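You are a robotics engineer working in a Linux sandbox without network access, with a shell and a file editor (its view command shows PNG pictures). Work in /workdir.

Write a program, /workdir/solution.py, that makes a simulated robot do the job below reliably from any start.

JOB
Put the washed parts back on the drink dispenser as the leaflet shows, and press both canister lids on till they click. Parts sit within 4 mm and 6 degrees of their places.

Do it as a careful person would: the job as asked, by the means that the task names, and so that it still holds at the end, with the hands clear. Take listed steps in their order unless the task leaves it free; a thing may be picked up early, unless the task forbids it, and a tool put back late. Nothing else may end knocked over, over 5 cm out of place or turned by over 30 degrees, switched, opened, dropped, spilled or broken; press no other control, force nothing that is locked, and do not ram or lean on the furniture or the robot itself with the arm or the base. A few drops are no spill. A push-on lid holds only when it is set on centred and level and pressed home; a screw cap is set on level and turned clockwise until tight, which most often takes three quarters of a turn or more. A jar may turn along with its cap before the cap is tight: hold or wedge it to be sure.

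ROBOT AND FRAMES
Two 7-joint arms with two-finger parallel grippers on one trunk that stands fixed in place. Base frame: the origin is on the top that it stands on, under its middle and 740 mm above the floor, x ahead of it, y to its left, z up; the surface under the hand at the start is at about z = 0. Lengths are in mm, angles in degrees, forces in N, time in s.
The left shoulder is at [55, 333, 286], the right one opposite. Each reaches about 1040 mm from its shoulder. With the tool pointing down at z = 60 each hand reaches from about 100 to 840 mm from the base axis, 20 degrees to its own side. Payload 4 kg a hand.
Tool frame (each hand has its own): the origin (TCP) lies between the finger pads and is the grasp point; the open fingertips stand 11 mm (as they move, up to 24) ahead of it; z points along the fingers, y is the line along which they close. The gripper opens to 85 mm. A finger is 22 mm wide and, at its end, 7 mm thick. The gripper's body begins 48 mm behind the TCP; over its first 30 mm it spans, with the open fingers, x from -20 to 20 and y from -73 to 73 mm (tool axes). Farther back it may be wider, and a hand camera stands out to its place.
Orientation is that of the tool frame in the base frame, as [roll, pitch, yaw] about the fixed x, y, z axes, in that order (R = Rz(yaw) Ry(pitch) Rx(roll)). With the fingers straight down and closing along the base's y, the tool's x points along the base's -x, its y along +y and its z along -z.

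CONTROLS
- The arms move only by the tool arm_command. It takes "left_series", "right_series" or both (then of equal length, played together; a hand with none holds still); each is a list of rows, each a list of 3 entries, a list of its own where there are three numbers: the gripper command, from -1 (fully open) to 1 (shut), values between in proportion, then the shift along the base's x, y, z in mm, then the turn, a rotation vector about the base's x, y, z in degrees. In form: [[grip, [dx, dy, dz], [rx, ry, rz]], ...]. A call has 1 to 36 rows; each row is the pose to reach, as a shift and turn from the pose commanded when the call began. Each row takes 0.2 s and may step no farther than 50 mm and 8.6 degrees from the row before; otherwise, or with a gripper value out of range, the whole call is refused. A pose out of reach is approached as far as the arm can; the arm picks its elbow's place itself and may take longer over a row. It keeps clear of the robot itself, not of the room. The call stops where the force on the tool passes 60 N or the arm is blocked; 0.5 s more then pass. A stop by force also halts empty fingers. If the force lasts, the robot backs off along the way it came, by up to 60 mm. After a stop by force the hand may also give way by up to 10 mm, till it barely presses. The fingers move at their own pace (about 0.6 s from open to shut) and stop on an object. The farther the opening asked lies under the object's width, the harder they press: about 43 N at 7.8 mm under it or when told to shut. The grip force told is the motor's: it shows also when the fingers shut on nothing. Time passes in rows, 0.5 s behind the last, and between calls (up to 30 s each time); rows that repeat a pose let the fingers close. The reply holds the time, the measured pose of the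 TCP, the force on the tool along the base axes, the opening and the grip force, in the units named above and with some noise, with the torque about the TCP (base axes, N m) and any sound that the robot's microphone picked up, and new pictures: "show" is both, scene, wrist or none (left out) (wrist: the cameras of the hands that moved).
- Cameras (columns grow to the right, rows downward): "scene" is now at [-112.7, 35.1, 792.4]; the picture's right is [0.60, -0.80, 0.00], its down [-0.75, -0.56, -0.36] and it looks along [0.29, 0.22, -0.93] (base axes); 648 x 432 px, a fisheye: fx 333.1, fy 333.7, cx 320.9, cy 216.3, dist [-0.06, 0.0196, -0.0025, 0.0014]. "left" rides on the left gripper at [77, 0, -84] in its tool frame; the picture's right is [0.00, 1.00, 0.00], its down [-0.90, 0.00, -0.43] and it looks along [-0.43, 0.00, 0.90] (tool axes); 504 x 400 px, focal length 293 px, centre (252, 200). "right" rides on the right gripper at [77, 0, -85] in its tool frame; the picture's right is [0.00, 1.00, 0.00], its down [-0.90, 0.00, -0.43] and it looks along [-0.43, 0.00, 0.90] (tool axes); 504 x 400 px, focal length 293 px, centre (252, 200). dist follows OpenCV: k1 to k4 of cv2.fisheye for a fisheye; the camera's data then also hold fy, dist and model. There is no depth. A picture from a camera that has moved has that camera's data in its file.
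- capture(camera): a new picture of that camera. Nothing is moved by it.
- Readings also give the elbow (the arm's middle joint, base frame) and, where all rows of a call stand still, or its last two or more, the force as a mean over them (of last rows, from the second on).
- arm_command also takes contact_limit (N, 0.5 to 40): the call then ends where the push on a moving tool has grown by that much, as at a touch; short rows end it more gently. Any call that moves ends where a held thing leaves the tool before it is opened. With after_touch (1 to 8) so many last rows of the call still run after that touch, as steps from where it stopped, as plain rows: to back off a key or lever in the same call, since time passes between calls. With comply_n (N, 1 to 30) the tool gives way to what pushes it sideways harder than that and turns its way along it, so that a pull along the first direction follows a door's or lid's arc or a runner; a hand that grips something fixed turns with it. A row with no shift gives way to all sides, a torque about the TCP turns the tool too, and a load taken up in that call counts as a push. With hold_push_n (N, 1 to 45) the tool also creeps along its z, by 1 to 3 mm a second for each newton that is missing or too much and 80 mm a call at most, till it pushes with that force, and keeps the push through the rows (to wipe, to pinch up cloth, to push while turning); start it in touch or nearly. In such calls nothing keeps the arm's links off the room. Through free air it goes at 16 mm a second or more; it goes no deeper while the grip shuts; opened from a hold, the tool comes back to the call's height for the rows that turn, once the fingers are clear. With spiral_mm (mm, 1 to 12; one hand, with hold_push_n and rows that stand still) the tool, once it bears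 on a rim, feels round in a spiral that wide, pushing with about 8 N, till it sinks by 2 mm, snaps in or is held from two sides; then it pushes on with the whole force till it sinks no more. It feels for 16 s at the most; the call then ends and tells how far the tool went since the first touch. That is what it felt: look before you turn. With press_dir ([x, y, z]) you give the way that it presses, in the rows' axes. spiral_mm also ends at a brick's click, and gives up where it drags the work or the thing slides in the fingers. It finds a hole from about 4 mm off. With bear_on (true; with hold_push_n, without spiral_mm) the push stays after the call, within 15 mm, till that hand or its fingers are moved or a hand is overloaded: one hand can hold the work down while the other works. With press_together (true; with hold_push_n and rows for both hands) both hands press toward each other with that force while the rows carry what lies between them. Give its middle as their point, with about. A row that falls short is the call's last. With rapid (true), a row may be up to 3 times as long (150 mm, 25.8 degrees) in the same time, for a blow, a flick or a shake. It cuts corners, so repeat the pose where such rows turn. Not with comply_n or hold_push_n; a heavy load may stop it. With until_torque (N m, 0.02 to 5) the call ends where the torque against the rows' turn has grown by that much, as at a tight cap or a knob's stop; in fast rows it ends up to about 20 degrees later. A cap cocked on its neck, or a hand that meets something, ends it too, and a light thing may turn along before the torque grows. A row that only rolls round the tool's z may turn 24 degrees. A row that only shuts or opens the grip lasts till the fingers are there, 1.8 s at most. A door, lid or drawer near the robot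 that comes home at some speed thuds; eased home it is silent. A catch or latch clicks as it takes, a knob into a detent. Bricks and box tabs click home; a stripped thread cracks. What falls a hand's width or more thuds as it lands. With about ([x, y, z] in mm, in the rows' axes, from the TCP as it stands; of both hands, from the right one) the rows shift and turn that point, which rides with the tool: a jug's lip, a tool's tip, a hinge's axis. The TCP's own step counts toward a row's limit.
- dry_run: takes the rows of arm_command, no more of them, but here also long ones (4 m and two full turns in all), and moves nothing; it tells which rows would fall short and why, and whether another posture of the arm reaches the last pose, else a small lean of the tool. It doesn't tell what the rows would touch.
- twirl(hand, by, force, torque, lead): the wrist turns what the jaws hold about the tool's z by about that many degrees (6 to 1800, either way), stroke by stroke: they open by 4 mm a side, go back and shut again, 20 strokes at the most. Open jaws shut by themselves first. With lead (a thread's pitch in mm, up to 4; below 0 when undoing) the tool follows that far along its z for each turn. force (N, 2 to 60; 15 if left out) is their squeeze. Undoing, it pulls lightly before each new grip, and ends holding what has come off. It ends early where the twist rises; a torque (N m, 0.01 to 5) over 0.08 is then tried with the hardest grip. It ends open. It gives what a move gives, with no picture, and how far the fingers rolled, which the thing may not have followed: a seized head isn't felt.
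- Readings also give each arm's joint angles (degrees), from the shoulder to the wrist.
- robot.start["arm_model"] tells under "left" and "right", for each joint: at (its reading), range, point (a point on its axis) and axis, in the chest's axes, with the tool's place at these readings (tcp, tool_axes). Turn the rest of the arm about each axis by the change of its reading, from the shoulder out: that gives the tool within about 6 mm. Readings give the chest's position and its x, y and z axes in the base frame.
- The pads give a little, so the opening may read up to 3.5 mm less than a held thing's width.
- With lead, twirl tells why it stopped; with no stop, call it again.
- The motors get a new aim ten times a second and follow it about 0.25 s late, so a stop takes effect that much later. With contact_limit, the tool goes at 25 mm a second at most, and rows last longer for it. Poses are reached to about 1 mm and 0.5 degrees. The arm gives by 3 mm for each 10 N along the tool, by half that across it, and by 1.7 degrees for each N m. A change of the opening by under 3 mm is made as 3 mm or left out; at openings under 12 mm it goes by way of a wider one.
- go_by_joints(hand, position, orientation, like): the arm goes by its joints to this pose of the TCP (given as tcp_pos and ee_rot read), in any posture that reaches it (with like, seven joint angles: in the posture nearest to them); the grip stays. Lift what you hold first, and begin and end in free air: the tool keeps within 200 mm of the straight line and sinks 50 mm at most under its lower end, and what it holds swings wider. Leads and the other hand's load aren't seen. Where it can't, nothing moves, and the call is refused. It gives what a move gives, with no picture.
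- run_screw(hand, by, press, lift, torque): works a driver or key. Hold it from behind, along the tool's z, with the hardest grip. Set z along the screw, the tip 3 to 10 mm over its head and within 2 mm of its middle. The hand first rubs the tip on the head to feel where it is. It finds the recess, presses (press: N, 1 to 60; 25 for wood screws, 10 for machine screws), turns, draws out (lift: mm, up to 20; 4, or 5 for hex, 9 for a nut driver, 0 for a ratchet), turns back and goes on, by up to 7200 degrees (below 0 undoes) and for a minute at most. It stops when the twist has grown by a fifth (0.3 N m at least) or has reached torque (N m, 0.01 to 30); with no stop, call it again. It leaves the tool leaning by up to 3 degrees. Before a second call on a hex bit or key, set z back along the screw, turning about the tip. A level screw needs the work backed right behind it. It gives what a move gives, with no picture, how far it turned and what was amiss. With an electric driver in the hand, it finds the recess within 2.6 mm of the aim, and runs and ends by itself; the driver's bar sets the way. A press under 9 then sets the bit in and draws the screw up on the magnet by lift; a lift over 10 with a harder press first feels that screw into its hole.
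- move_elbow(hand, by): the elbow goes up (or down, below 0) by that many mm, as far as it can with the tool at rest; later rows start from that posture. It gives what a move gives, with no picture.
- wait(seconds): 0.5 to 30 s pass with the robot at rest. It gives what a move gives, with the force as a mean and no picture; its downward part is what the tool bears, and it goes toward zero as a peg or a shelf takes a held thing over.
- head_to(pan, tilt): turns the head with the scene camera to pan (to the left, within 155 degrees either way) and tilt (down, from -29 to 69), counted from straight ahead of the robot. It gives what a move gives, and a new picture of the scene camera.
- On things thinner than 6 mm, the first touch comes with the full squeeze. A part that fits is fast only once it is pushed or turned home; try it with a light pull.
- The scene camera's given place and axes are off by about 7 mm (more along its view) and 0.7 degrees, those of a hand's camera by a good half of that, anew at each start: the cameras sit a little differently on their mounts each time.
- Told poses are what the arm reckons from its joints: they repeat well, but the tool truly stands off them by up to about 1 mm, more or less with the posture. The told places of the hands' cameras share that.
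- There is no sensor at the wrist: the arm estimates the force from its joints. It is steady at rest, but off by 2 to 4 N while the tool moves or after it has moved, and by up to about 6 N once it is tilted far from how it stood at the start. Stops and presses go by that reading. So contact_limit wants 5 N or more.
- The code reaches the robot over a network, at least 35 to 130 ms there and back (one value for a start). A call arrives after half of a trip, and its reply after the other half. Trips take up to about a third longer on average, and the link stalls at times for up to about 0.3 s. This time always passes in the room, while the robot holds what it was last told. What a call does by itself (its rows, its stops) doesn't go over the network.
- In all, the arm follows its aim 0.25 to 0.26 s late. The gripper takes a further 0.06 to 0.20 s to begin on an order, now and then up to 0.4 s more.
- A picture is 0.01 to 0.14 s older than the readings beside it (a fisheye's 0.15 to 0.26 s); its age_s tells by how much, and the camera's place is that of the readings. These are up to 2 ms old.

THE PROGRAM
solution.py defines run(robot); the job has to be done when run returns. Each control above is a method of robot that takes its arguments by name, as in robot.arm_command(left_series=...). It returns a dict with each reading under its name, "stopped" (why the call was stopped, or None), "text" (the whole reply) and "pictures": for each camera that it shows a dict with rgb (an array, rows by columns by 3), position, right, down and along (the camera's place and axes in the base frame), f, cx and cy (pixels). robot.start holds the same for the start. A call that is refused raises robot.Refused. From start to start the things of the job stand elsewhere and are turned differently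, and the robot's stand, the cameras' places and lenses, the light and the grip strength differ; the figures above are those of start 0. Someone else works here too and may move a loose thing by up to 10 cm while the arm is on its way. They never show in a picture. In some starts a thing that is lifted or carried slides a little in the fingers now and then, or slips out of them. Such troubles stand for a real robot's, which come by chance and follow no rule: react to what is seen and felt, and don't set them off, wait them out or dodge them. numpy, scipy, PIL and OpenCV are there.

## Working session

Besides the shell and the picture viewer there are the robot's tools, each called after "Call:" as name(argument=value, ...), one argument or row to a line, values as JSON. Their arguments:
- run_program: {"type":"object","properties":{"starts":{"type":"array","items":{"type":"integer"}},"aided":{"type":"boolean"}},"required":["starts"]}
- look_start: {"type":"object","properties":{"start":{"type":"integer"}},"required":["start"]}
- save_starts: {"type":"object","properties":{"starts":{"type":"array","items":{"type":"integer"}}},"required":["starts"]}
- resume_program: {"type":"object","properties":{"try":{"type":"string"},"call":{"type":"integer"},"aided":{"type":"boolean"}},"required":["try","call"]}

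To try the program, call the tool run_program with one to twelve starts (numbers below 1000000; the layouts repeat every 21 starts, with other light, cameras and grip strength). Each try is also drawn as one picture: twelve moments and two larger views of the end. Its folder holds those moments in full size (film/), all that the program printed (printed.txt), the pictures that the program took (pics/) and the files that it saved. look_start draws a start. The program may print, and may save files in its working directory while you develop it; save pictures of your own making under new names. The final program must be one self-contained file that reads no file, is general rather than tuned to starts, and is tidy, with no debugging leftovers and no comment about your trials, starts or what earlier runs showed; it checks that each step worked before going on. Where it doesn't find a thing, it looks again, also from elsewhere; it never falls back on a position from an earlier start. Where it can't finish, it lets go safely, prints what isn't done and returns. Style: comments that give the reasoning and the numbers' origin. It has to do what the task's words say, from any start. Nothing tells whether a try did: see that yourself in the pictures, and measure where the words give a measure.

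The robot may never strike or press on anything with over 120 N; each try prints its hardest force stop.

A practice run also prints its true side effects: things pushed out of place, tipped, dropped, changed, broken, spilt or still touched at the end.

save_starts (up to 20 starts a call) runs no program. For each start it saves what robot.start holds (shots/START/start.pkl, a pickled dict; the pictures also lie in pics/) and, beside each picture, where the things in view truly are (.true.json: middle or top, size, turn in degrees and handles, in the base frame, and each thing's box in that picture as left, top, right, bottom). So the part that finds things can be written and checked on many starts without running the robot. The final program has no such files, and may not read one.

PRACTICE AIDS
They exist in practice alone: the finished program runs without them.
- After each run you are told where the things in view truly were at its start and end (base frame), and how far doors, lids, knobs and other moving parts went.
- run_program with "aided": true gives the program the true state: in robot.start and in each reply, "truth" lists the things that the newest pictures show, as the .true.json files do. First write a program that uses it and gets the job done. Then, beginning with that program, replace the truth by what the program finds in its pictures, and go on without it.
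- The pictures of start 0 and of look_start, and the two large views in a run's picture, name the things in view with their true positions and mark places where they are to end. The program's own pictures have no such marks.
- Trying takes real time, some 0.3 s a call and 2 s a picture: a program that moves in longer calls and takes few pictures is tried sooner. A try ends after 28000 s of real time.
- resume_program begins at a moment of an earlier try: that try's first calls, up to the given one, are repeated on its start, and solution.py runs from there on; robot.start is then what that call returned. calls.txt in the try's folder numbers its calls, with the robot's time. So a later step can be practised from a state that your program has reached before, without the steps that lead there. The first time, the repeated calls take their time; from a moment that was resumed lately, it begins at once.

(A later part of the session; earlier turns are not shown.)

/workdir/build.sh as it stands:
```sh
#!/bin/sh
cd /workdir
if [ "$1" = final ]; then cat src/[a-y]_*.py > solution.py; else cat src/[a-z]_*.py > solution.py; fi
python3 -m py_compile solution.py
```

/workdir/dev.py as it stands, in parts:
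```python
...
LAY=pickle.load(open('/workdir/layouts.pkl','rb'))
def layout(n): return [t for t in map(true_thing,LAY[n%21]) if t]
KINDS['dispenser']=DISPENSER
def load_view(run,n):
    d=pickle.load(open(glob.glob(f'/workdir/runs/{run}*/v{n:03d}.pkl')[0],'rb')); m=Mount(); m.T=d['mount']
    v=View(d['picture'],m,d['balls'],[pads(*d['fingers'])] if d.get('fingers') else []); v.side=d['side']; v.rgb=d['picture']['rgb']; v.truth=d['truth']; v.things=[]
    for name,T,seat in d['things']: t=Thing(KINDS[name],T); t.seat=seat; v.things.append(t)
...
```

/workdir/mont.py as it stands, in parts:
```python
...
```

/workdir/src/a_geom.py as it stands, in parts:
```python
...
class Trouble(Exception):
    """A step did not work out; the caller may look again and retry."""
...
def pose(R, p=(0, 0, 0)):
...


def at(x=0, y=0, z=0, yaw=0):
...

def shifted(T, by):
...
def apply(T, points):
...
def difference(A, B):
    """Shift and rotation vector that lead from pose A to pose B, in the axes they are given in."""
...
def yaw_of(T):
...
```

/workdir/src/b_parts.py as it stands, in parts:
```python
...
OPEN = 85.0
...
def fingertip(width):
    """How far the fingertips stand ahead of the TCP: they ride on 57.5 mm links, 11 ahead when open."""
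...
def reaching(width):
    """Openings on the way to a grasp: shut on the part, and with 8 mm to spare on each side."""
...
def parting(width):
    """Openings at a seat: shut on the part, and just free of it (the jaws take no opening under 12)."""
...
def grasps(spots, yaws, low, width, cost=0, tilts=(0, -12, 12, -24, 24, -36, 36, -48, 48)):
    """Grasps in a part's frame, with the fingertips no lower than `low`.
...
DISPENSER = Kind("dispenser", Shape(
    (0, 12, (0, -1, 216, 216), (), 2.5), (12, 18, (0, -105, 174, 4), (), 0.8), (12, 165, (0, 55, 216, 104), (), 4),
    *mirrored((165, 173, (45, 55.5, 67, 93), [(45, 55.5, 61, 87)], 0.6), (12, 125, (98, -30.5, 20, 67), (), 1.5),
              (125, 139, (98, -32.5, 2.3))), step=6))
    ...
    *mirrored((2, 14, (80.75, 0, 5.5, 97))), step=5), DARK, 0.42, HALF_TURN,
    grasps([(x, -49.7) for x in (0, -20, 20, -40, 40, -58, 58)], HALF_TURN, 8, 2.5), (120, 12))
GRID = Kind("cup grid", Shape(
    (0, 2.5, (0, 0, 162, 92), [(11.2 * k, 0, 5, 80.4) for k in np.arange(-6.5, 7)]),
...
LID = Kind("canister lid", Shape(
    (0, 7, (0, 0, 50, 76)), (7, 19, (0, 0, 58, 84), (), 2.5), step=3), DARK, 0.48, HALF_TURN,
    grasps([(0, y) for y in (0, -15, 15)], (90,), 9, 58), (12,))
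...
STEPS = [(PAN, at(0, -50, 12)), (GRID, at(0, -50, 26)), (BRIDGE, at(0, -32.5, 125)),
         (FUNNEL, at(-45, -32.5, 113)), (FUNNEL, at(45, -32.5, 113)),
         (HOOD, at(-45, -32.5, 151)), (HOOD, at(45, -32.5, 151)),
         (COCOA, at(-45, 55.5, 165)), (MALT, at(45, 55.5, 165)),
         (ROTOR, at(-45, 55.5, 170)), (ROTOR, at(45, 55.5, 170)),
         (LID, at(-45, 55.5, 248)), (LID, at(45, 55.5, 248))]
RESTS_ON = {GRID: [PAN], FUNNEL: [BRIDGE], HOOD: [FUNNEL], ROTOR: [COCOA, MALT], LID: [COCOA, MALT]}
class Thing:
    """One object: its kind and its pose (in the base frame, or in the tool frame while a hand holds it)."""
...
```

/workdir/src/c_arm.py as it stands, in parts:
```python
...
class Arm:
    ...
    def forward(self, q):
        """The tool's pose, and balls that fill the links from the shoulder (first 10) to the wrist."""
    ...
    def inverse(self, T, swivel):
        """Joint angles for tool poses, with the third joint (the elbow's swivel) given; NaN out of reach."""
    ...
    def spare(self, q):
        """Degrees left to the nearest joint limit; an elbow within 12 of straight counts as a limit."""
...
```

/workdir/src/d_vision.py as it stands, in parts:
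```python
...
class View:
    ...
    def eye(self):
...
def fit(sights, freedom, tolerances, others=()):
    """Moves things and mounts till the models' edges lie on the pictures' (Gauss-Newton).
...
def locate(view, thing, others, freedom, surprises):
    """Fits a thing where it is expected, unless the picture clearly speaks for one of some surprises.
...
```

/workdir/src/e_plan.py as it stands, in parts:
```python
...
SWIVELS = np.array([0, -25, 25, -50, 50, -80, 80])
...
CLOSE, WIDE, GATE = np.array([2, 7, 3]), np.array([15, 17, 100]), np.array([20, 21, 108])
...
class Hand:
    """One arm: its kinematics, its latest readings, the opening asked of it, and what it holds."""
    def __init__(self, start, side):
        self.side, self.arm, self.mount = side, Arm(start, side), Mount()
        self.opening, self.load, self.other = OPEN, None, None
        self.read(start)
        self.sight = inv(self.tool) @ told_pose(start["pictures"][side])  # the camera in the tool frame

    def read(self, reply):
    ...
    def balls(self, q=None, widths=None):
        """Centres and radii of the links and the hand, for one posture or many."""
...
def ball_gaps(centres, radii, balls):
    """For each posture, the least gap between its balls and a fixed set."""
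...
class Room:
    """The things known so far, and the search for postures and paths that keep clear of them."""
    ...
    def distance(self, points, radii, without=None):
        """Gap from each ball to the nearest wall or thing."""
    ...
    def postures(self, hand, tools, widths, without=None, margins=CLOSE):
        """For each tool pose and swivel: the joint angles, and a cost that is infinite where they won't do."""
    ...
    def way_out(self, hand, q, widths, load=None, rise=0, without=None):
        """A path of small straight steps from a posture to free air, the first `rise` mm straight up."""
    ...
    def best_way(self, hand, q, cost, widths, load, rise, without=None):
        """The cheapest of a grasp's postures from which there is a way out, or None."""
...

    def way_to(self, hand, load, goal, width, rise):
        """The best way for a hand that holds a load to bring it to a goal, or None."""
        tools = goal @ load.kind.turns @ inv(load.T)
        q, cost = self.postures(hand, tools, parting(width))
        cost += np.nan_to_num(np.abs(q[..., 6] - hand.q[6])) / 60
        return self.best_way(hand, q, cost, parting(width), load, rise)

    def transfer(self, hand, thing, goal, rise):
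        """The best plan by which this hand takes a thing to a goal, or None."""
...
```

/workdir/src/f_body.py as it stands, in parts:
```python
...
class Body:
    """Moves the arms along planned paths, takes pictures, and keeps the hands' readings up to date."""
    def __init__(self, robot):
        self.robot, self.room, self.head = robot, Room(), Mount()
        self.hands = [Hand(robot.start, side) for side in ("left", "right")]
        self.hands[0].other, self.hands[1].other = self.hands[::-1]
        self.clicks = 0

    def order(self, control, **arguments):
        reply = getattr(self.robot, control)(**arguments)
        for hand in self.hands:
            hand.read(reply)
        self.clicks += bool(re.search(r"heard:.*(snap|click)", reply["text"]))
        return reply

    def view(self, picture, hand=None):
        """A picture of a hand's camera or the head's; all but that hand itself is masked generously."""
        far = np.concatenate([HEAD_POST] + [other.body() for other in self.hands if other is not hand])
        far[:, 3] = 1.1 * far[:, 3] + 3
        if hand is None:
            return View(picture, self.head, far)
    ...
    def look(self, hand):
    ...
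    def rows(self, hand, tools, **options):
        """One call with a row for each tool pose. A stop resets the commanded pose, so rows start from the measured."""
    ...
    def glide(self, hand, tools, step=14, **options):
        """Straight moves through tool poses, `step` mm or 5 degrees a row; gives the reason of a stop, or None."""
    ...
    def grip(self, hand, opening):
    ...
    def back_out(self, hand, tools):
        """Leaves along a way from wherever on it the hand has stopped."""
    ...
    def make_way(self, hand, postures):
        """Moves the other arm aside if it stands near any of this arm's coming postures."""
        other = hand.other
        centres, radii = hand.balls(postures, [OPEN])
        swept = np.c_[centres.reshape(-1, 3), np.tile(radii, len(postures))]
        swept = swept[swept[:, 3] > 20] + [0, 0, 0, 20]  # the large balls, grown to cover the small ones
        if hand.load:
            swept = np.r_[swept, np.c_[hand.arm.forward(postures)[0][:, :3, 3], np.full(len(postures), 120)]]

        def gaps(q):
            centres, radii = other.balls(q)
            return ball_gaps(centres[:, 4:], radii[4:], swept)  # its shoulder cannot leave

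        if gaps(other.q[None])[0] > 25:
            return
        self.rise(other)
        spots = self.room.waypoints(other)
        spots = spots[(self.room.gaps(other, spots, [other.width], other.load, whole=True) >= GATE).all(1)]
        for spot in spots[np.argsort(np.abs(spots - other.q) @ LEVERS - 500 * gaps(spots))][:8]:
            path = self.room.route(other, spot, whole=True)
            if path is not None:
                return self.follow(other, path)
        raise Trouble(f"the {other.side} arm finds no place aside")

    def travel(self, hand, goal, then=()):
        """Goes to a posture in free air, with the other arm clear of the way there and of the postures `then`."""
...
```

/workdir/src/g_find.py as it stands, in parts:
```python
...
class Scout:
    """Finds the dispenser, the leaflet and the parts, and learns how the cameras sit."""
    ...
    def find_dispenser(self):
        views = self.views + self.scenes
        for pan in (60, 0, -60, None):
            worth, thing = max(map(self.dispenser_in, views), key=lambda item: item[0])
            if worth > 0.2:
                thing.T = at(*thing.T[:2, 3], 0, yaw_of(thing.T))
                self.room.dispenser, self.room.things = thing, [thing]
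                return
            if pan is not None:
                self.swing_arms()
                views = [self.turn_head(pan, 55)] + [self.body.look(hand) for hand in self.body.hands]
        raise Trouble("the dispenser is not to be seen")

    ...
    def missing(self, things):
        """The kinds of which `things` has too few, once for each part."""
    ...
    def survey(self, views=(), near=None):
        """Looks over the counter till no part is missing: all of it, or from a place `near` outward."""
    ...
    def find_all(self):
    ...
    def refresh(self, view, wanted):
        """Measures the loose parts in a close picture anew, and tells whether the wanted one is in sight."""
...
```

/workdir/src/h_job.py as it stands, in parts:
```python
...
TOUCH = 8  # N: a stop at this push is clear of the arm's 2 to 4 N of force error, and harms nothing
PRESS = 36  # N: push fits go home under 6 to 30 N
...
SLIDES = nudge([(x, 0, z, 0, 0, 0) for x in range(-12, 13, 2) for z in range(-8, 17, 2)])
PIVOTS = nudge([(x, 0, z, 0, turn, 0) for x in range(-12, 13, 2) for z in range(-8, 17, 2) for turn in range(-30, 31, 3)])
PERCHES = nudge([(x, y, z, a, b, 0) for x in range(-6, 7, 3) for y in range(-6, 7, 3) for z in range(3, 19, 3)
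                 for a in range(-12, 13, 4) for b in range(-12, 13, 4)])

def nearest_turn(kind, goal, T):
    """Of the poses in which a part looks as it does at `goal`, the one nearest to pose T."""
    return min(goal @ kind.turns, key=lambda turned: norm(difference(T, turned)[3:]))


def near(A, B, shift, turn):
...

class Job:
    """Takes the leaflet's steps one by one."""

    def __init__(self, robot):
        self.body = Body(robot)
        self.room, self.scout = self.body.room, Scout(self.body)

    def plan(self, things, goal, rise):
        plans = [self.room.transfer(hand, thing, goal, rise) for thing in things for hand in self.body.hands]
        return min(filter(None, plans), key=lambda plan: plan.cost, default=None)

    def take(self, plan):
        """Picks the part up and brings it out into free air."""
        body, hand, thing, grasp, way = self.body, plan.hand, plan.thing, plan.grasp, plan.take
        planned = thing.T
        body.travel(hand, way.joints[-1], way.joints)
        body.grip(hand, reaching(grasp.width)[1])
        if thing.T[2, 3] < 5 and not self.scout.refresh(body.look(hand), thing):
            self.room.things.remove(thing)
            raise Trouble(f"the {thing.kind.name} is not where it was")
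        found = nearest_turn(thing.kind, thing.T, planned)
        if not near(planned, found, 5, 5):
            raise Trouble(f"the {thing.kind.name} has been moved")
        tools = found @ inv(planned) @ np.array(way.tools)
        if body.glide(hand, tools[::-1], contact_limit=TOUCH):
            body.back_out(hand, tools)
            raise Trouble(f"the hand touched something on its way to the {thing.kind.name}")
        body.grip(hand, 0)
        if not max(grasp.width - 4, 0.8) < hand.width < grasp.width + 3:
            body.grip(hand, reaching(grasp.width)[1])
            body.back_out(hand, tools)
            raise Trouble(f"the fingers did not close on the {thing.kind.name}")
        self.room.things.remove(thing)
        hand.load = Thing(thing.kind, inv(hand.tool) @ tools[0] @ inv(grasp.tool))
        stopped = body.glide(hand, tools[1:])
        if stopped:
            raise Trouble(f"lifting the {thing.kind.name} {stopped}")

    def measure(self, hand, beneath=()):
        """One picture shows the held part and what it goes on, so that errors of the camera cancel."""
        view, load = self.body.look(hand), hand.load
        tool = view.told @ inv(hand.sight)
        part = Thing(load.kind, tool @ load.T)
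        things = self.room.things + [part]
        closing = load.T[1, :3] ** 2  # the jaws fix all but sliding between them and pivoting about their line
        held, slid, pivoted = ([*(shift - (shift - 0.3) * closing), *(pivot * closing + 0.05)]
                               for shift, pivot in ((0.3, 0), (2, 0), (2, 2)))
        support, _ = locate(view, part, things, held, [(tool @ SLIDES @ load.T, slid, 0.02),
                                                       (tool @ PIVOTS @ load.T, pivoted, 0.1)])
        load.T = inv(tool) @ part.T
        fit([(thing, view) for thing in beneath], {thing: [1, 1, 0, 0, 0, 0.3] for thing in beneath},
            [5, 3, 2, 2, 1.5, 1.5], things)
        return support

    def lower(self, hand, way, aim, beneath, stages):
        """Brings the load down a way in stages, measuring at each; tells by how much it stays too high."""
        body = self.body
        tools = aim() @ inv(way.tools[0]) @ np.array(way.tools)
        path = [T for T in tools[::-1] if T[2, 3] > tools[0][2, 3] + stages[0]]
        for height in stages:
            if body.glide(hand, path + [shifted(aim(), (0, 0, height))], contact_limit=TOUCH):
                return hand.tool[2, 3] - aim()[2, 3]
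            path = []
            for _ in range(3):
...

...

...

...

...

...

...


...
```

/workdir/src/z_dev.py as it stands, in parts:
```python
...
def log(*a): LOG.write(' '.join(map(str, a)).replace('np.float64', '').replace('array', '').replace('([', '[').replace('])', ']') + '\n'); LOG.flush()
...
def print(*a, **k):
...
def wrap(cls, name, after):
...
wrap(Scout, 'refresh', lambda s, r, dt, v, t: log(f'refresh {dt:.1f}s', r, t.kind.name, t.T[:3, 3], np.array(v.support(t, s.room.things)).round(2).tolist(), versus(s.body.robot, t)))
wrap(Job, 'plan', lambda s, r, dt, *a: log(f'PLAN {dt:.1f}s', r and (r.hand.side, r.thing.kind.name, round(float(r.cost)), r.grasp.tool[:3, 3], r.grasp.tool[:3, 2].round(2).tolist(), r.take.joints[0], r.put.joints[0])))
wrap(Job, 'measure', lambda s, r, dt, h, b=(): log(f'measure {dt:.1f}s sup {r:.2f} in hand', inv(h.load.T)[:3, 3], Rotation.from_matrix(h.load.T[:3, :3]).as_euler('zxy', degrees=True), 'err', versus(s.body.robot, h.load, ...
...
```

```bash
cd /workdir; python3 - <<'E'
def sub(f,a,b):
    s=open(f).read(); assert s.count(a)==1,(f,a,s.count(a)); open(f,'w').write(s.replace(a,b))
sub('src/f_body.py','''        self.clicks += bool(re.search(r"heard:.*(snap|click)", reply["text"]))
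        return reply
''','''        self.clicks += bool(re.search(r"heard:.*(snap|click)", reply["text"]))
        for hand in self.hands:
            if hand.load and hand.width < 0.6 * hand.grasped:  # the jaws have shut on nothing
                name, self.last_seen = hand.load.kind.name, (hand.tool @ hand.load.T)[:3, 3]
                hand.load = None
                raise Trouble(f"the {name} slipped out")
        return reply
''')
sub('src/f_body.py','''        self.clicks = 0
''','''        self.clicks, self.last_seen = 0, None  # last_seen: where to begin looking for a lost part
''')
sub('src/e_plan.py','''        self.opening, self.load, self.other = OPEN, None, None
''','''        self.opening, self.load, self.grasped, self.other = OPEN, None, 0, None
''')
sub('src/f_body.py','''        swept = np.c_[centres.reshape(-1, 3), np.tile(radii, len(postures))]
        swept = swept[swept[:, 3] > 20] + [0, 0, 0, 20]  # the large balls, grown to cover the small ones
        if hand.load:
            swept = np.r_[swept, np.c_[hand.arm.forward(postures)[0][:, :3, 3], np.full(len(postures), 120)]]

        def gaps(q):
            centres, radii = other.balls(q)
            return ball_gaps(centres[:, 4:], radii[4:], swept)  # its shoulder cannot leave

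        if gaps(other.q[None])[0] > 25:
            return
''','''        fine = np.c_[centres.reshape(-1, 3), np.tile(radii, len(postures))]
        coarse = fine[fine[:, 3] > 20] + [0, 0, 0, 20]  # the large balls, grown to cover the small ones
        if hand.load:
            coarse = np.r_[coarse, np.c_[hand.arm.forward(postures)[0][:, :3, 3], np.full(len(postures), 120)]]

        def gaps(q):
            """Its shoulder cannot leave, but it can turn its narrow side; so there a fifth of the gap will do."""
            centres, radii = other.balls(q)
            return np.minimum(ball_gaps(centres[:, 5:], radii[5:], coarse),
                              5 * ball_gaps(centres[:, :5], radii[:5], fine) - 20)

        if gaps(other.q[None])[0] > 25:
            return
''')
sub('src/e_plan.py','''    def way_to(self, hand, load, goal, width, rise):
        """The best way for a hand that holds a load to bring it to a goal, or None."""
        tools = goal @ load.kind.turns @ inv(load.T)
        q, cost = self.postures(hand, tools, parting(width))
        cost += np.nan_to_num(np.abs(q[..., 6] - hand.q[6])) / 60
        return self.best_way(hand, q, cost, parting(width), load, rise)
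''','''    def free_places(self, kind, toward, without=None):
        """Poses for a part on the open counter, well within the arms' reach; those nearest a point come first."""
        D = self.dispenser.T
        spots = apply(D, np.array(list(itertools.product(range(-480, 541, 60), range(-240, 241, 60), [0]))))
        feet = norm(spots[:, None] - [(0, 0, 0), (60, 330, 0), (60, -330, 0)], axis=2).min(1)
        size = norm(kind.shape.half[:2] + np.abs(kind.shape.middle[:2]))
        spots = spots[(self.distance(spots + [0, 0, 10], size, without) > 35) & (feet > 200) & (feet < 560)]
        yaws = np.arange(0, 360 / len(kind.turns), 45) + yaw_of(D)
        return [at(*spot, yaw) for spot in sorted(spots, key=lambda spot: norm(spot - toward)) for yaw in yaws]

    def way_to(self, hand, goal, rise):
        """The best way for a hand to bring its load to a goal, or None."""
        q, cost = self.postures(hand, goal @ hand.load.kind.turns @ inv(hand.load.T), parting(hand.grasped))
        cost += np.nan_to_num(np.abs(q[..., 6] - hand.q[6])) / 60
        return self.best_way(hand, q, cost, parting(hand.grasped), hand.load, rise)
''')
s=open('src/h_job.py').read()
head=s[:s.index('class Job:')]
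open('src/h_job.py','w').write(head+'''class Job:
    """Takes the leaflet's steps one by one."""

    def __init__(self, robot):
        self.body = Body(robot)
        self.room, self.scout = self.body.room, Scout(self.body)

    def plan(self, things, goal, rise=30):
        plans = [self.room.transfer(hand, thing, goal, rise) for thing in things for hand in self.body.hands]
        return min(filter(None, plans), key=lambda plan: plan.cost, default=None)

    def take(self, plan):
        """Picks the part up and brings it out into free air."""
        body, hand, thing, grasp, way = self.body, plan.hand, plan.thing, plan.grasp, plan.take
        planned = thing.T
        body.travel(hand, way.joints[-1], way.joints)
        body.grip(hand, reaching(grasp.width)[1])
        if thing.T[2, 3] < 5 and not self.scout.refresh(body.look(hand), thing):
            self.room.things.remove(thing)
            body.last_seen = planned[:3, 3]
            raise Trouble(f"the {thing.kind.name} is not where it was")
        found = nearest_turn(thing.kind, thing.T, planned)
        if not near(planned, found, 5, 5):
            raise Trouble(f"the {thing.kind.name} has been moved")
        tools = found @ inv(planned) @ np.array(way.tools)
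        if body.glide(hand, tools[::-1], contact_limit=TOUCH):
            body.back_out(hand, tools)
            raise Trouble(f"the hand touched something on its way to the {thing.kind.name}")
        body.grip(hand, 0)
        if not max(grasp.width - 4, 0.8) < hand.width < grasp.width + 3:
            body.grip(hand, reaching(grasp.width)[1])
            body.back_out(hand, tools)
            raise Trouble(f"the fingers did not close on the {thing.kind.name}")
        self.room.things.remove(thing)
        hand.load, hand.grasped = Thing(thing.kind, inv(hand.tool) @ tools[0] @ inv(grasp.tool)), hand.width
        stopped = body.glide(hand, tools[1:])
        if stopped:
            raise Trouble(f"lifting the {thing.kind.name} {stopped}")

    def measure(self, hand, beneath=()):
        """One picture shows the held part and what it goes on, so that errors of the camera cancel."""
        view, load = self.body.look(hand), hand.load
        tool = view.told @ inv(hand.sight)
        part = Thing(load.kind, tool @ load.T)
        things = self.room.things + [part]
        closing = load.T[1, :3] ** 2  # the jaws fix all but sliding between them and pivoting about their line
        held, slid, pivoted = ([*(shift - (shift - 0.3) * closing), *(pivot * closing + 0.05)]
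                               for shift, pivot in ((0.3, 0), (2, 0), (2, 2)))
        support, _ = locate(view, part, things, held, [(tool @ SLIDES @ load.T, slid, 0.02),
                                                       (tool @ PIVOTS @ load.T, pivoted, 0.1)])
        load.T = inv(tool) @ part.T
        fit([(thing, view) for thing in beneath], {thing: [1, 1, 0, 0, 0, 0.3] for thing in beneath},
            [5, 3, 2, 2, 1.5, 1.5], things)
        return support

    def lower(self, hand, way, goal, beneath, stages):
        """Brings the load down a way, measuring it again at some heights; tells whether it arrived."""
        body, start = self.body, hand.load.T

        def aim(height=0):
            return shifted(nearest_turn(hand.load.kind, goal(), way.tools[0] @ start) @ inv(hand.load.T), (0, 0, height))

        def aligned(height):
            for _ in range(3):
                self.measure(hand, beneath)
                if not near(aim(), way.tools[0], 8, 5):  # the way was not planned for this
                    return False
                if near(hand.tool, aim(height), 0.7, 0.5):
                    break
                body.glide(hand, [aim(height)] * 2, contact_limit=TOUCH)
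            return True

        self.measure(hand, beneath)
        if not near(aim(), way.tools[0], 8, 5):
            return False
        path = [T for T in aim() @ inv(way.tools[0]) @ np.array(way.tools[::-1]) if T[2, 3] > aim(stages[0])[2, 3]]
        for height in stages:
            if body.glide(hand, path + [aim(height)], contact_limit=TOUCH) or not aligned(height):
                return False
            path = []
        # Where the part lands on a rim, it is lifted and tried again a little to each side.
        for x, y in PECKS:
            aside = goal()[:3, :3] @ (x, y, 0)
            if x or y:
                body.glide(hand, [shifted(hand.tool, (0, 0, 4)), shifted(aim(hand.tool[2, 3] + 4 - aim()[2, 3]), aside)])
            body.glide(hand, [shifted(aim(-3), aside)], step=3, contact_limit=TOUCH)
            self.measure(hand, beneath)
            print(hand.load.kind.name, "peck", x, y, "short", difference(aim(), hand.tool))
            if not near(aim(), way.tools[0], 8, 5):
                return False
            if hand.tool[2, 3] - aim()[2, 3] < 2.5:
                return True
        return False

    def deliver(self, hand, way, goal, beneath=(), stages=(20,)):
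        """Sets the load down at a goal and lets go. If it shifts in the jaws, the way there is planned anew."""
        body, kind = self.body, hand.load.kind
        for _ in range(3):
            body.travel(hand, way.joints[-1], way.joints)
            if self.lower(hand, way, goal, beneath, stages):
                thing, hand.load = Thing(kind, hand.tool @ hand.load.T), None
                self.room.things.append(thing)
                body.grip(hand, parting(hand.grasped)[1])
                body.glide(hand, hand.tool @ inv(way.tools[0]) @ np.array(way.tools[1:]))
                return thing
            body.back_out(hand, np.array(way.tools))
            way = self.room.way_to(hand, goal(), stages[0])
            if way is None:
                break
        raise Trouble(f"the {kind.name} could not be set down")

    def set_aside(self, hand):
        """Frees a hand by setting its load down on the counter."""
        for place in self.room.free_places(hand.load.kind, hand.tool[:3, 3])[:200]:
            way = self.room.way_to(hand, place, 30)
            if way:
                self.deliver(hand, way, lambda: place).T = place
                return
        raise Trouble(f"there is no place for the {hand.load.kind.name}")

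    def relay(self, thing, goal):
        """Moves a part that no single grasp brings to its goal to a place from which one does."""
        kind, found = thing.kind, []
        self.room.things.remove(thing)
        for place in self.room.free_places(kind, (thing.T[:3, 3] + goal[:3, 3]) / 2):
            second = self.plan([Thing(kind, place)], goal, kind.stages[0])
            first = second and self.plan([thing], place)
            if first:
                found.append((first.cost + second.cost, first, place))
                if len(found) == 6:
                    break
        self.room.things.append(thing)
        if not found:
            raise Trouble(f"no grasp takes the {kind.name} to its place")
        _, plan, place = min(found, key=lambda item: item[0])
        self.take(plan)
        self.deliver(plan.hand, plan.put, lambda: place).T = place

    def fit_in(self, plan, seat):
        """Takes a part to its seat, which is measured on what the part rests on."""
        kind = plan.thing.kind
        beneath = [self.room.dispenser]
        beneath += [thing for thing in self.room.things if thing.kind in RESTS_ON.get(kind, ())
                    and thing.seat is not None and abs(thing.seat[0, 3] - seat[0, 3]) < 50]
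        base = beneath[-1]
        self.take(plan)
        thing = self.deliver(plan.hand, plan.put, lambda: base.T @ inv(base.seat) @ seat, beneath, kind.stages)
        self.inspect(plan.hand, thing, seat)
        if kind is LID:
            self.press(plan.hand, thing)
        thing.seat = seat

    def inspect(self, hand, thing, seat):
        """Looks whether a part that was let go has sunk into its seat."""
        view, D, kind = self.body.look(hand), self.room.dispenser, thing.kind
        yaw = yaw_of(D.T if len(kind.turns) > 4 else nearest_turn(kind, thing.T, D.T))
        thing.T = at(*thing.T[:2, 3], seat[2, 3], yaw)
        support, amiss = locate(view, thing, self.room.things, [2, 2, 0, 0, 0, 2],
                                [(thing.T @ PERCHES, [2, 2, 2, 2, 2, 2], 0.1)])
        print("   sits", difference(seat, inv(D.T) @ thing.T), round(support, 2), amiss)
        if not near(D.T @ seat, thing.T, 5, 5):
            raise Trouble(f"the {kind.name} does not sit in its place")

    def press(self, hand, lid):
        """Presses the lid's middle with the shut fingertips till it clicks."""
        body, R, clicks = self.body, hand.tool[:3, :3], self.body.clicks
        gate = hand.tool
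        body.grip(hand, 0)
        corner = R @ [11 * -np.sign(R[2, 0]) * (abs(R[2, 0]) > 0.1), 0, fingertip(0)]  # the lowest, if it leans
        touch = pose(R, apply(lid.T, np.array([0, 0, 19]))[0] - corner)
        body.glide(hand, [shifted(touch, (0, 0, 15)), shifted(touch, (0, 0, 4))], contact_limit=TOUCH)
        # The arm gives by 3 mm for each 10 N; 1 mm rows keep the push from overshooting.
        body.glide(hand, [shifted(touch, (0, 0, -15))], step=1, contact_limit=PRESS)
        print("pressed", hand.force, body.clicks - clicks)
        body.glide(hand, [shifted(touch, (0, 0, 15)), gate])
        if body.clicks == clicks:
            raise Trouble("the lid did not click")

    def step(self, kind, seat):
        """One step of the leaflet. After any trouble, it goes on from what is then known."""
        for _ in range(10):
            try:
                for hand in self.body.hands:
                    if hand.load:
                        self.set_aside(hand)
                things = [thing for thing in self.room.things if thing.kind is kind and thing.seat is None]
                if not things:
                    self.scout.survey(near=self.body.last_seen)
                    if kind in self.scout.missing(self.room.things):
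                        return False
                    continue
                things = [thing for thing in things if thing.T[2, 3] > 5] or things  # one that sits amiss comes first
                goal = self.room.dispenser.T @ seat
                plan = self.plan(things, goal, kind.stages[0])
                if plan:
                    self.fit_in(plan, seat)
                    return True
                self.relay(min(things, key=lambda thing: norm(thing.T[:3, 3] - goal[:3, 3])), goal)
            except Trouble as trouble:
                print(trouble)
        return False


def run(robot):
    job = Job(robot)
    job.scout.find_all()
    for number, (kind, seat) in enumerate(STEPS):
        if not job.step(kind, seat):
            print("Not done:", ", ".join(kind.name for kind, _ in STEPS[number:]))
            return
''')
sub('src/h_job.py','''def nearest_turn(''','''PECKS = [(0, 0), (0, 0), (1.5, 0), (-1.5, 0), (0, 1.5), (0, -1.5), (1.5, 1.5), (-1.5, -1.5), (1.5, -1.5), (-1.5, 1.5)]


def nearest_turn(''')
sub('src/g_find.py','''                self.room.dispenser, self.room.things = thing, [thing]
''','''                self.room.dispenser, self.room.things, thing.seat = thing, [thing], np.eye(4)
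''')
sub('src/z_dev.py','''wrap(Job, 'plan', lambda s, r, dt, *a: log(''','''wrap(Job, 'plan', lambda s, r, dt, *a: r and log(''')
E
cat > /tmp/t12.py <<'E'
__import__('sys').path.insert(0,'/workdir')
from dev import *
from multiprocessing import Pool
EXTRA={4:(270,600),12:(270,500),19:(320,550)}
class Done(Exception): pass
class J(Job):
    def __init__(s,room,H): s.room=room; s.body=type('B',(),dict(hands=H))
    def take(s,plan): s.first=plan
    def deliver(s,h,way,goal): s.place=goal(); return s.first.thing
def one(n):
    st=pickle.load(open(f'shots/{n}/start.pkl','rb')); H=[Hand(st,s) for s in ('left','right')]; H[0].other,H[1].other=H[1],H[0]
    room=Room(); room.things=layout(n); room.floor=0
    if n in EXTRA: room.things.append(Thing(DISPENSER,at(*EXTRA[n],0,-90)))
    room.dispenser=[t for t in room.things if t.kind is DISPENSER][0]; out=f'{n} {room.dispenser.T[:2,3]}: '; t0=time.time(); job=J(room,H)
    f=lambda p:f'{p.hand.side[0]}{p.cost:.0f}/{np.degrees(np.arccos(-p.grasp.tool[2,2])):.0f}'
    for kind,seat in STEPS:
        c=[t for t in room.things if t.kind is kind and t.seat is None]; goal=room.dispenser.T@seat
        if not c: t=Thing(kind,goal); t.seat=seat; room.things.append(t); out+=' ?'; continue
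        p=job.plan(c,goal,kind.stages[0]); out+=f' {kind.name.split()[-1][:3]}:'
        if not p:
            t=c[0]; t1=time.time()
            try:
                out+=f'{t.T[:2,3]}'; job.relay(t,goal); out+=f'{f(job.first)}>{t.T[:2,3]}({time.time()-t1:.0f}s)'; p=job.plan(c,goal,kind.stages[0])
            except Trouble as e: out+=f'FAIL({time.time()-t1:.0f}s)'
        if p: t=p.thing; out+=f(p)
        t.T=goal; t.seat=seat
    return out+f' {time.time()-t0:.0f}s'
with Pool(2) as p:
    for o in p.imap(one,eval(sys.argv[1])): print(o,flush=True)
E
time python3 /tmp/t12.py "[1,4,7,11,19]"
```

```text
1 [450. -80.]:  pan:[913.   9.]FAIL(0s) gri:[725. -54.]FAIL(13s) bri:r21/12 fun:r26/0 fun:[162. 181.]FAIL(29s) hoo:l24/0 hoo:[ 112. -173.]FAIL(19s) can:[281.9 -51.1]FAIL(5s) can:l22/0 rot:l22/0 rot:l39/0 lid:r25/0 lid:r34/24 84s
4 [270. 600.]:  pan:l42/24 gri:l38/12 bri:[259. 442.]r29/24>[270. 300.](2s)l22/24 fun:l25/0 fun:l36/24 hoo:l23/0 hoo:l28/12 can:l11/0 can:l19/0 rot:l22/0 rot:[ 124. 1123.]l24/24>[210. 840.](3s)l22/0 lid:l24/0 lid:l24/0 11s
7 [270. 600.]:  pan:l44/24 gri:l52/48 bri:[224. 430.]FAIL(0s) fun:l25/0 fun:l26/0 ? ? can:l12/0 can:l25/0 rot:l23/0 rot:l29/12 lid:l23/0 lid:l23/0 4s
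11 [320. 650.]:  pan:l42/24 gri:l47/24 bri:l15/0 fun:l28/0 fun:l30/12 hoo:l23/0 ? can:l35/0 can:l17/0 rot:[ 461. 1110.]l30/36>[500. 650.](3s)l24/0 ? lid:l22/0 lid:l44/0 7s
19 [320. 550.]:  pan:l57/24 gri:[262. 339.]r16/0>[260. 250.](6s)l37/12 bri:l42/24 fun:l26/0 ? hoo:l23/0 hoo:l23/0 can:l12/0 can:l18/0 rot:l22/0 rot:l29/12 lid:l22/0 lid:l24/0 12s
real	1m25.158s
user	1m56.942s
sys	0m0.838s
```

```bash
cd /workdir; python3 - <<'E'
__import__('sys').path.insert(0,'/workdir')
from dev import *
for t in layout(1): print(t.kind.name,t.T[:3,3],round(yaw_of(t.T)))
E
cat > /tmp/t13.py <<'E'
__import__('sys').path.insert(0,'/workdir')
from dev import *
EXTRA={4:(270,600),12:(270,500),19:(320,550)}
n=int(sys.argv[1]); step=int(sys.argv[2]); xy=eval(sys.argv[3])
st=pickle.load(open(f'shots/{n}/start.pkl','rb')); H=[Hand(st,s) for s in ('left','right')]; H[0].other,H[1].other=H[1],H[0]
room=Room(); room.things=layout(n); room.floor=0
if n in EXTRA: room.things.append(Thing(DISPENSER,at(*EXTRA[n],0,-90)))
room.dispenser=[t for t in room.things if t.kind is DISPENSER][0]
t=min(room.things,key=lambda t:norm(t.T[:2,3]-xy))
for kind,seat in STEPS[:step]:
    c=[u for u in room.things if u.kind is kind and u.seat is None and u is not t]
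    if c: c[0].T=room.dispenser.T@seat; c[0].seat=seat
kind,seat=STEPS[step]
for h in H:
 for name,T,wf,rise in (('put',room.dispenser.T@seat,parting,kind.stages[0]),('take',t.T,reaching,30)):
  print(h.side,name,T[:3,3]); rows=[]
  for g in kind.takes:
    tools=T@kind.turns@g.tool; q=h.arm.inverse(tools[:,None],SWIVELS).reshape(-1,7); sp=h.arm.spare(q); ok=sp>.5
    if not ok.any(): continue
    G=room.gaps(h,q[ok],wf(g.width),None,t); i=(G-CLOSE).min(1).argmax()
    w=room.way_out(h,q[ok][i],wf(g.width),Thing(kind,inv(g.tool)),rise,t) if (G[i]-CLOSE).min()>0 else None
    rows.append(((G[i]-CLOSE).min(),f'  {g.tool[:3,3]} {g.tool[:3,2].round(2).tolist()} {q[ok][i].round()} {G[i]} {w and len(w.tools)}'))
  for r in sorted(rows)[::-1][:int(sys.argv[4])]: print(r[1])
E
python3 /tmp/t13.py 1 4 "(162,181)" 3;  python3 /tmp/t13.py 1 6 "(112,-173)" 3; python3 /tmp/t13.py 1 7 "(282,-51)" 3
```

```text
drip pan [913.   9.   0.] 90
cup grid [725. -54.   0.] 80
bowl bridge [605. -88.   0.] 92
mixing funnel [162. 181.   0.] 87
steam hood [ 112. -173.    0.] 179
cocoa canister [281.9 -51.1   0. ] -4
powder rotor [127. -71.   0.] -85
mixing funnel [364. 126.   0.] 106
steam hood [ 219. -318.    0.] 150
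malt canister [187.5  10.    0. ] -179
powder rotor [-108. -225.    0.] -166
canister lid [ 658. -339.    0.] -90
canister lid [ 804. -216.    0.] 36
dispenser [450. -80.   0.] 0
cup grid [725. -53.   0.] 80
mixing funnel [162. 182.   0.] 87
steam hood [ 113. -173.    0.] 179
cocoa canister [281.9 -50.1   0. ] -4
left put [ 495.  -112.5  113. ]
  [ 7.   0.  57.8] [-0.74, 0.0, -0.67] [  61.   77.  -25.   17.   65.  116. -119.] [  5.9  40.  150.1] None
  [-7.   0.  57.8] [0.74, 0.0, -0.67] [ 61.  77. -25.  17.  65. 116.  61.] [  5.9  40.  150.1] None
  [-5.5  0.  59. ] [0.59, 0.0, -0.81] [ 51.  71. -50.  31.  74. 112.  52.] [  5.8  40.  150.1] None
left take [162. 181.   0.]
  [ 5.5  0.  59. ] [-0.59, 0.0, -0.81] [ 56.  42. -25. 125.  29.  57. 167.] [ 0.1 40.  37.1] None
  [ 5.5  0.  52. ] [-0.59, 0.0, -0.81] [  74.   40.    0.  126.   14.   50. -174.] [ 0.1 40.  30.1] None
  [-3.8  0.  59.1] [0.41, 0.0, -0.91] [ 36.  43. -50. 134.  45.  54. -30.] [ 0.  40.  36.9] None
right put [ 495.  -112.5  113. ]
  [ 3.8  0.  59.1] [-0.41, 0.0, -0.91] [ 12.  36.   0.  87. -25.  67. 120.] [  6.7  40.  149.9] 7
  [-3.8  0.  59.1] [0.41, 0.0, -0.91] [ 40.  43.  50.  88. -51.  84. -39.] [  6.7  40.  149.9] 7
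  [ 7.   0.  57.8] [-0.74, 0.0, -0.67] [-24.  58. -50.  80.  -6.  70. 108.] [  6.7  40.  150.1] 7
right take [162. 181.   0.]
  [-3.8  0.  59.1] [0.41, 0.0, -0.91] [ 99.  68.  50.  57. -36.  94.  29.] [ 0.1  6.  36.9] None
  [-3.8  0.  52.1] [0.41, 0.0, -0.91] [ 71.  65. -25.  55.  23.  88.  -6.] [ 0.1 14.3 29.9] None
  [ 3.8  0.  52.1] [-0.41, 0.0, -0.91] [ 71.  65. -25.  55.  23.  88. 174.] [ 0.1 20.8 29.9] None
left put [ 495.  -112.5  151. ]
  [-5.5  0.  32. ] [0.59, 0.0, -0.81] [ 28.  42.   0.  80. -43.  57. -80.] [  3.1  40.  161.1] 5
  [ 5.5  0.  32. ] [-0.59, 0.0, -0.81] [  55.   67.  -25.   30.   52.  107. -124.] [  3.1  40.  161.1] 5
  [-3.8  0.  32.1] [0.41, 0.0, -0.91] [  57.   35.   25.   90.  -36.   40. -134.] [  3.1  40.  160.9] 5
left take [ 112. -173.    0.]
  [-3.8  0.  32.1] [0.41, 0.0, -0.91] [ 44.  63. -50.  86.  25.  53. -92.] [ 0.2 40.   9.9] None
  [ 3.8  0.  32.1] [-0.41, 0.0, -0.91] [ 85.  53.  25.  88. -48.  64. 144.] [ 0.2 40.   9.9] None
  [-5.5  0.  32. ] [0.59, 0.0, -0.81] [ 90.  56. -25.  91.  62.  68.  32.] [ 0.1 33.9 10.1] None
right put [ 495.  -112.5  151. ]
  [-5.5  0.  32. ] [0.59, 0.0, -0.81] [ 54.  23.  50. 127. -86.  36. -73.] [  3.1  40.  161.1] 5
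  [ 5.5  0.  32. ] [-0.59, 0.0, -0.81] [  1.  52. -25.  63.  -7.  92. 131.] [  3.1  40.  161.1] 5
  [ 3.8  0.  32.1] [-0.41, 0.0, -0.91] [  14.   50.  -50.   74.   48.   94. -156.] [  3.1  40.  160.9] 5
right take [ 112. -173.    0.]
  [-3.8  0.  32.1] [0.41, 0.0, -0.91] [  -6.   73.  -80.  144.   68.   54. -128.] [ 0.2 40.   9.9] None
  [ 3.8  0.  32.1] [-0.41, 0.0, -0.91] [ -6.  73. -80. 144.  68.  54.  52.] [ 0.2 40.   9.9] None
  [-7.   0.  30.8] [0.74, 0.0, -0.67] [ 28.  51.   0. 129. -29.  48.  -0.] [ 0.  40.  10.1] None
left put [405.  -24.5 165. ]
  [-7.8 40.5 94.2] [0.59, 0.0, -0.81] [ 63.  13.   0. 113.  47.  46.  86.] [ 36.1  40.  234. ] 5
  [-7.8 40.5 94.2] [0.59, -0.0, -0.81] [ 63.  13.   0. 113.  47.  46. -94.] [ 36.1  40.  234. ] 5
  [-5.4 40.5 94.7] [0.41, 0.0, -0.91] [ 56.  14.   0. 104.  26.  50. 110.] [ 35.   40.  233.8] 5
left take [281.9 -51.1   0. ]
  [ -5.4 -40.5  94.7] [0.41, 0.0, -0.91] [ 95.  36.  25. 111.  17.  29.  94.] [-1.  40.  68.9] None
  [ -5.4 -40.5  94.7] [0.41, -0.0, -0.91] [ 95.  36.  25. 111.  17.  29. -86.] [-1.  40.  68.9] None
  [ 0.  40.5 92.3] [0.0, 0.0, -1.0] [ 90.  38.  50. 113. -39.  48. -14.] [-1. 40. 68.] None
right put [405.  -24.5 165. ]
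  [-7.8 40.5 94.2] [0.59, 0.0, -0.81] [ 66.  17.   0. 108.  45.  49.  85.] [ 40.  40. 234.] 5
  [-7.8 40.5 94.2] [0.59, -0.0, -0.81] [ 66.  17.   0. 108.  45.  49. -95.] [ 40.  40. 234.] 5
  [-5.4 40.5 94.7] [0.41, 0.0, -0.91] [ 58.  18.   0. 100.  26.  52. 108.] [ 40.   40.  233.8] 5
right take [281.9 -51.1   0. ]
  [ -5.4 -40.5  94.7] [0.41, 0.0, -0.91] [108.  29.  50. 140.   3.  11. 110.] [-1.  40.  68.9] None
  [ -5.4 -40.5  94.7] [0.41, -0.0, -0.91] [108.  29.  50. 140.   3.  11. -70.] [-1.  40.  68.9] None
  [  2.8 -40.5  94.1] [-0.21, 0.0, -0.98] [ 39.  28.   0. 119. -12.  43. 146.] [-1.  40.  68.5] None
```

```bash
cd /workdir; python3 - <<'E'
def sub(f,a,b):
    s=open(f).read(); assert s.count(a)==1,(f,a,s.count(a)); open(f,'w').write(s.replace(a,b))
sub('dev.py','def layout(n): return [t for t in map(true_thing,LAY[n%21]) if t]','''def layout(n):
    out=[]
    for t in map(true_thing,LAY[n%21]):
        if t and not any(u.kind is t.kind and norm(u.T[:3,3]-t.T[:3,3])<20 for u in out): out.append(t)
    return out''')
s=open('src/e_plan.py').read()
a=s.index('    def free_places'); b=s.index('    def way_to')
s=s[:a]+'''    def free_places(self, kind, toward):
        """Poses for a part on the open counter, well within an arm's reach; those nearest a point come first."""
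        grid = itertools.product(range(-500, 551, 50), range(-250, 251, 50), np.arange(0, 360 / len(kind.turns), 45))
        x, y, yaw = np.array(list(grid)).T
        places = self.dispenser.T @ at(x, y, 0, yaw)
        feet = norm(places[:, None, :3, 3] - [(0, 0, 0), (60, 330, 0), (60, -330, 0)], axis=2).min(1)
        places = places[(self.distance(apply(places, kind.shape.hull), 0).min(1) > 20) & (feet > 190) & (feet < 640)]
        return places[np.argsort(norm(places[:, :3, 3] - toward, axis=1))]

'''+s[b:]
open('src/e_plan.py','w').write(s)
E
time python3 /tmp/t12.py "[1,4,7,11,19]"
```

```text
1 [450. -80.]:  pan:[913.   9.]FAIL(34s) gri:l21/12 bri:r21/12 fun:r26/0 fun:r26/0 hoo:l24/0 hoo:l24/0 can:l33/0 can:l22/0 rot:l22/0 rot:l39/0 lid:r25/0 lid:r34/24 46s
4 [270. 600.]:  pan:l42/24 gri:l38/12 bri:[259. 442.]r29/24>[320. 350.](4s)l16/12 fun:l25/0 fun:l36/24 hoo:l23/0 hoo:l28/12 can:l11/0 can:l19/0 rot:l22/0 rot:[ 124. 1123.]l24/24>[220. 850.](3s)l22/0 lid:l24/0 lid:l24/0 12s
7 [270. 600.]:  pan:l44/24 gri:l52/48 bri:[224. 430.]r27/24>[320. 400.](4s)l22/0 fun:l25/0 fun:l26/0 ? ? can:l12/0 can:l25/0 rot:l23/0 rot:l29/12 lid:l23/0 lid:l23/0 8s
11 [320. 650.]:  pan:l42/24 gri:l47/24 bri:l15/0 fun:l28/0 fun:l30/12 hoo:l23/0 ? can:l35/0 can:l17/0 rot:[ 461. 1110.]l30/36>[320. 900.](3s)l23/0 ? lid:l22/0 lid:l44/0 7s
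19 [320. 550.]:  pan:l57/24 gri:[262. 339.]r16/0>[320. 300.](6s)l29/0 bri:l42/24 fun:l26/0 ? hoo:l23/0 hoo:l23/0 can:l12/0 can:l18/0 rot:l22/0 rot:l29/12 lid:l22/0 lid:l24/0 11s
real	0m46.360s
user	1m23.413s
sys	0m0.755s
```

```bash
cd /workdir; python3 /tmp/t13.py 1 0 "(913,9)" 6; ls shots/1/pics
```

```text
left put [ 450. -130.   12.]
  [ 50.2 -49.7  34.1] [0.59, -0.0, -0.81] [ 32.  84. -80.  77. -64. -94.  70.] [ 3.1 40.  21. ] 16
  [-50.2 -49.7  34.1] [-0.59, 0.0, -0.81] [ 42.  84. -25.  14.  -2. 107. 130.] [ 3.1 40.  21. ] None
  [ 12.2 -49.7  34.1] [0.59, -0.0, -0.81] [  53.   58.  -25.   82.   75.   55. -118.] [ 3.1 40.  21. ] 16
  [ 32.2 -49.7  34.1] [0.59, -0.0, -0.81] [ 33.  84. -80.  79. -65. -95.  67.] [ 3.1 40.  21. ] 16
  [ 48.1 -49.7  32.5] [0.74, -0.0, -0.67] [ 94.  69.  50.  85.   2.  22. -78.] [ 3.1 32.1 21. ] 16
  [ -5.4 -49.7  34.7] [0.41, 0.0, -0.91] [ 76.  55.  25.  79.   2.  37. 115.] [ 2.9 40.  20.8] 16
left take [913.   9.   0.]
right put [ 450. -130.   12.]
  [-32.2 -49.7  34.1] [-0.59, 0.0, -0.81] [  50.   80.   80.   83.  -60.  112. -146.] [ 3.1 40.  21. ] None
  [ 50.2 -49.7  34.1] [0.59, -0.0, -0.81] [ 30.  40.   0. 135. -34. -31.   5.] [ 3.1 40.  21. ] 16
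  [ 12.2 -49.7  34.1] [0.59, -0.0, -0.81] [-12.  80. -80. 139. -61. -98.  52.] [ 3.1 40.  21. ] 16
  [ 32.2 -49.7  34.1] [0.59, -0.0, -0.81] [ 13.  43. -25. 137. -49. -45.  22.] [ 3.1 40.  21. ] 16
  [-12.2 -49.7  34.1] [-0.59, 0.0, -0.81] [  48.   81.   80.   78.  -61.  113. -148.] [ 3.1 40.  21. ] None
  [-50.2 -49.7  34.1] [-0.59, 0.0, -0.81] [  43.   63.   50.   87.  -41.   90. -161.] [ 3.1 40.  21. ] 16
right take [913.   9.   0.]
000_left.json
000_left.png
000_left.true.json
000_right.json
000_right.png
000_right.true.json
000_scene.json
000_scene.png
000_scene.true.json
```

```bash
cd /workdir; python3 - <<'E'
def sub(f,a,b):
    s=open(f).read(); assert s.count(a)==1,(f,a,s.count(a)); open(f,'w').write(s.replace(a,b))
sub('src/b_parts.py','''HALF_TURN, 8, 2.5), (120, 12))''','''HALF_TURN, 8, 2.5)
    + grasps([(82, 0)], (90, -90), 6, 8, 30), (120, 12))''')
E
time python3 /tmp/t12.py "[1,2]"; python3 /tmp/t13.py 1 0 "(913,9)" 3
```

```text
1 [450. -80.]:  pan:[913.   9.]r60/36>[650. 170.](11s)l29/0 gri:l21/12 bri:r21/12 fun:r26/0 fun:r26/0 hoo:l24/0 hoo:l24/0 can:l33/0 can:l22/0 rot:l22/0 rot:l39/0 lid:r25/0 lid:r34/24 24s
2 [270. 350.]:  pan:r60/12 gri:r41/0 bri:l21/12 fun:l31/12 fun:l32/12 hoo:l28/12 hoo:l48/36 can:l36/0 can:l22/0 rot:l24/0 rot:l24/0 lid:l26/0 lid:l26/0 9s
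left put [ 450. -130.   12.]
  [ 50.2 -49.7  34.1] [0.59, -0.0, -0.81] [ 32.  84. -80.  77. -64. -94.  70.] [ 3.1 40.  21. ] 16
  [-50.2 -49.7  34.1] [-0.59, 0.0, -0.81] [ 42.  84. -25.  14.  -2. 107. 130.] [ 3.1 40.  21. ] None
  [ 12.2 -49.7  34.1] [0.59, -0.0, -0.81] [  53.   58.  -25.   82.   75.   55. -118.] [ 3.1 40.  21. ] 16
left take [913.   9.   0.]
  [82.   7.9 32.3] [0.0, -0.59, -0.81] [ 14.  78. -25.  33.  50.  42. 139.] [31.4 40.   7.1] 11
  [82.   7.9 32.3] [-0.0, -0.59, -0.81] [ 14.  78. -25.  33.  50.  42. -41.] [31.4 40.   7.1] 11
  [82.  10.  30.6] [0.0, -0.74, -0.67] [  1.  92. -80.  51. -50. -56. -69.] [24.1 40.   7.1] 11
right put [ 450. -130.   12.]
  [-32.2 -49.7  34.1] [-0.59, 0.0, -0.81] [  50.   80.   80.   83.  -60.  112. -146.] [ 3.1 40.  21. ] None
  [ 50.2 -49.7  34.1] [0.59, -0.0, -0.81] [ 30.  40.   0. 135. -34. -31.   5.] [ 3.1 40.  21. ] 16
  [ 12.2 -49.7  34.1] [0.59, -0.0, -0.81] [-12.  80. -80. 139. -61. -98.  52.] [ 3.1 40.  21. ] 16
right take [913.   9.   0.]
  [82.  -7.9 32.3] [0.0, 0.59, -0.81] [ 10.  89. -80.  28. -74. -59. -46.] [35.4 40.   7.1] 11
  [82.  -7.9 32.3] [-0.0, 0.59, -0.81] [ 10.  89. -80.  28. -74. -59. 134.] [40.  40.   7.1] 11
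  [ 82.  -10.   30.6] [0.0, 0.74, -0.67] [ 23.  73.   0.  50.  57.  20. 109.] [ 9.8 40.   7.1] 11
real	0m25.005s
user	0m33.267s
sys	0m0.329s
```

```bash
cd /workdir; ./build.sh
```

```text
(no output)
```

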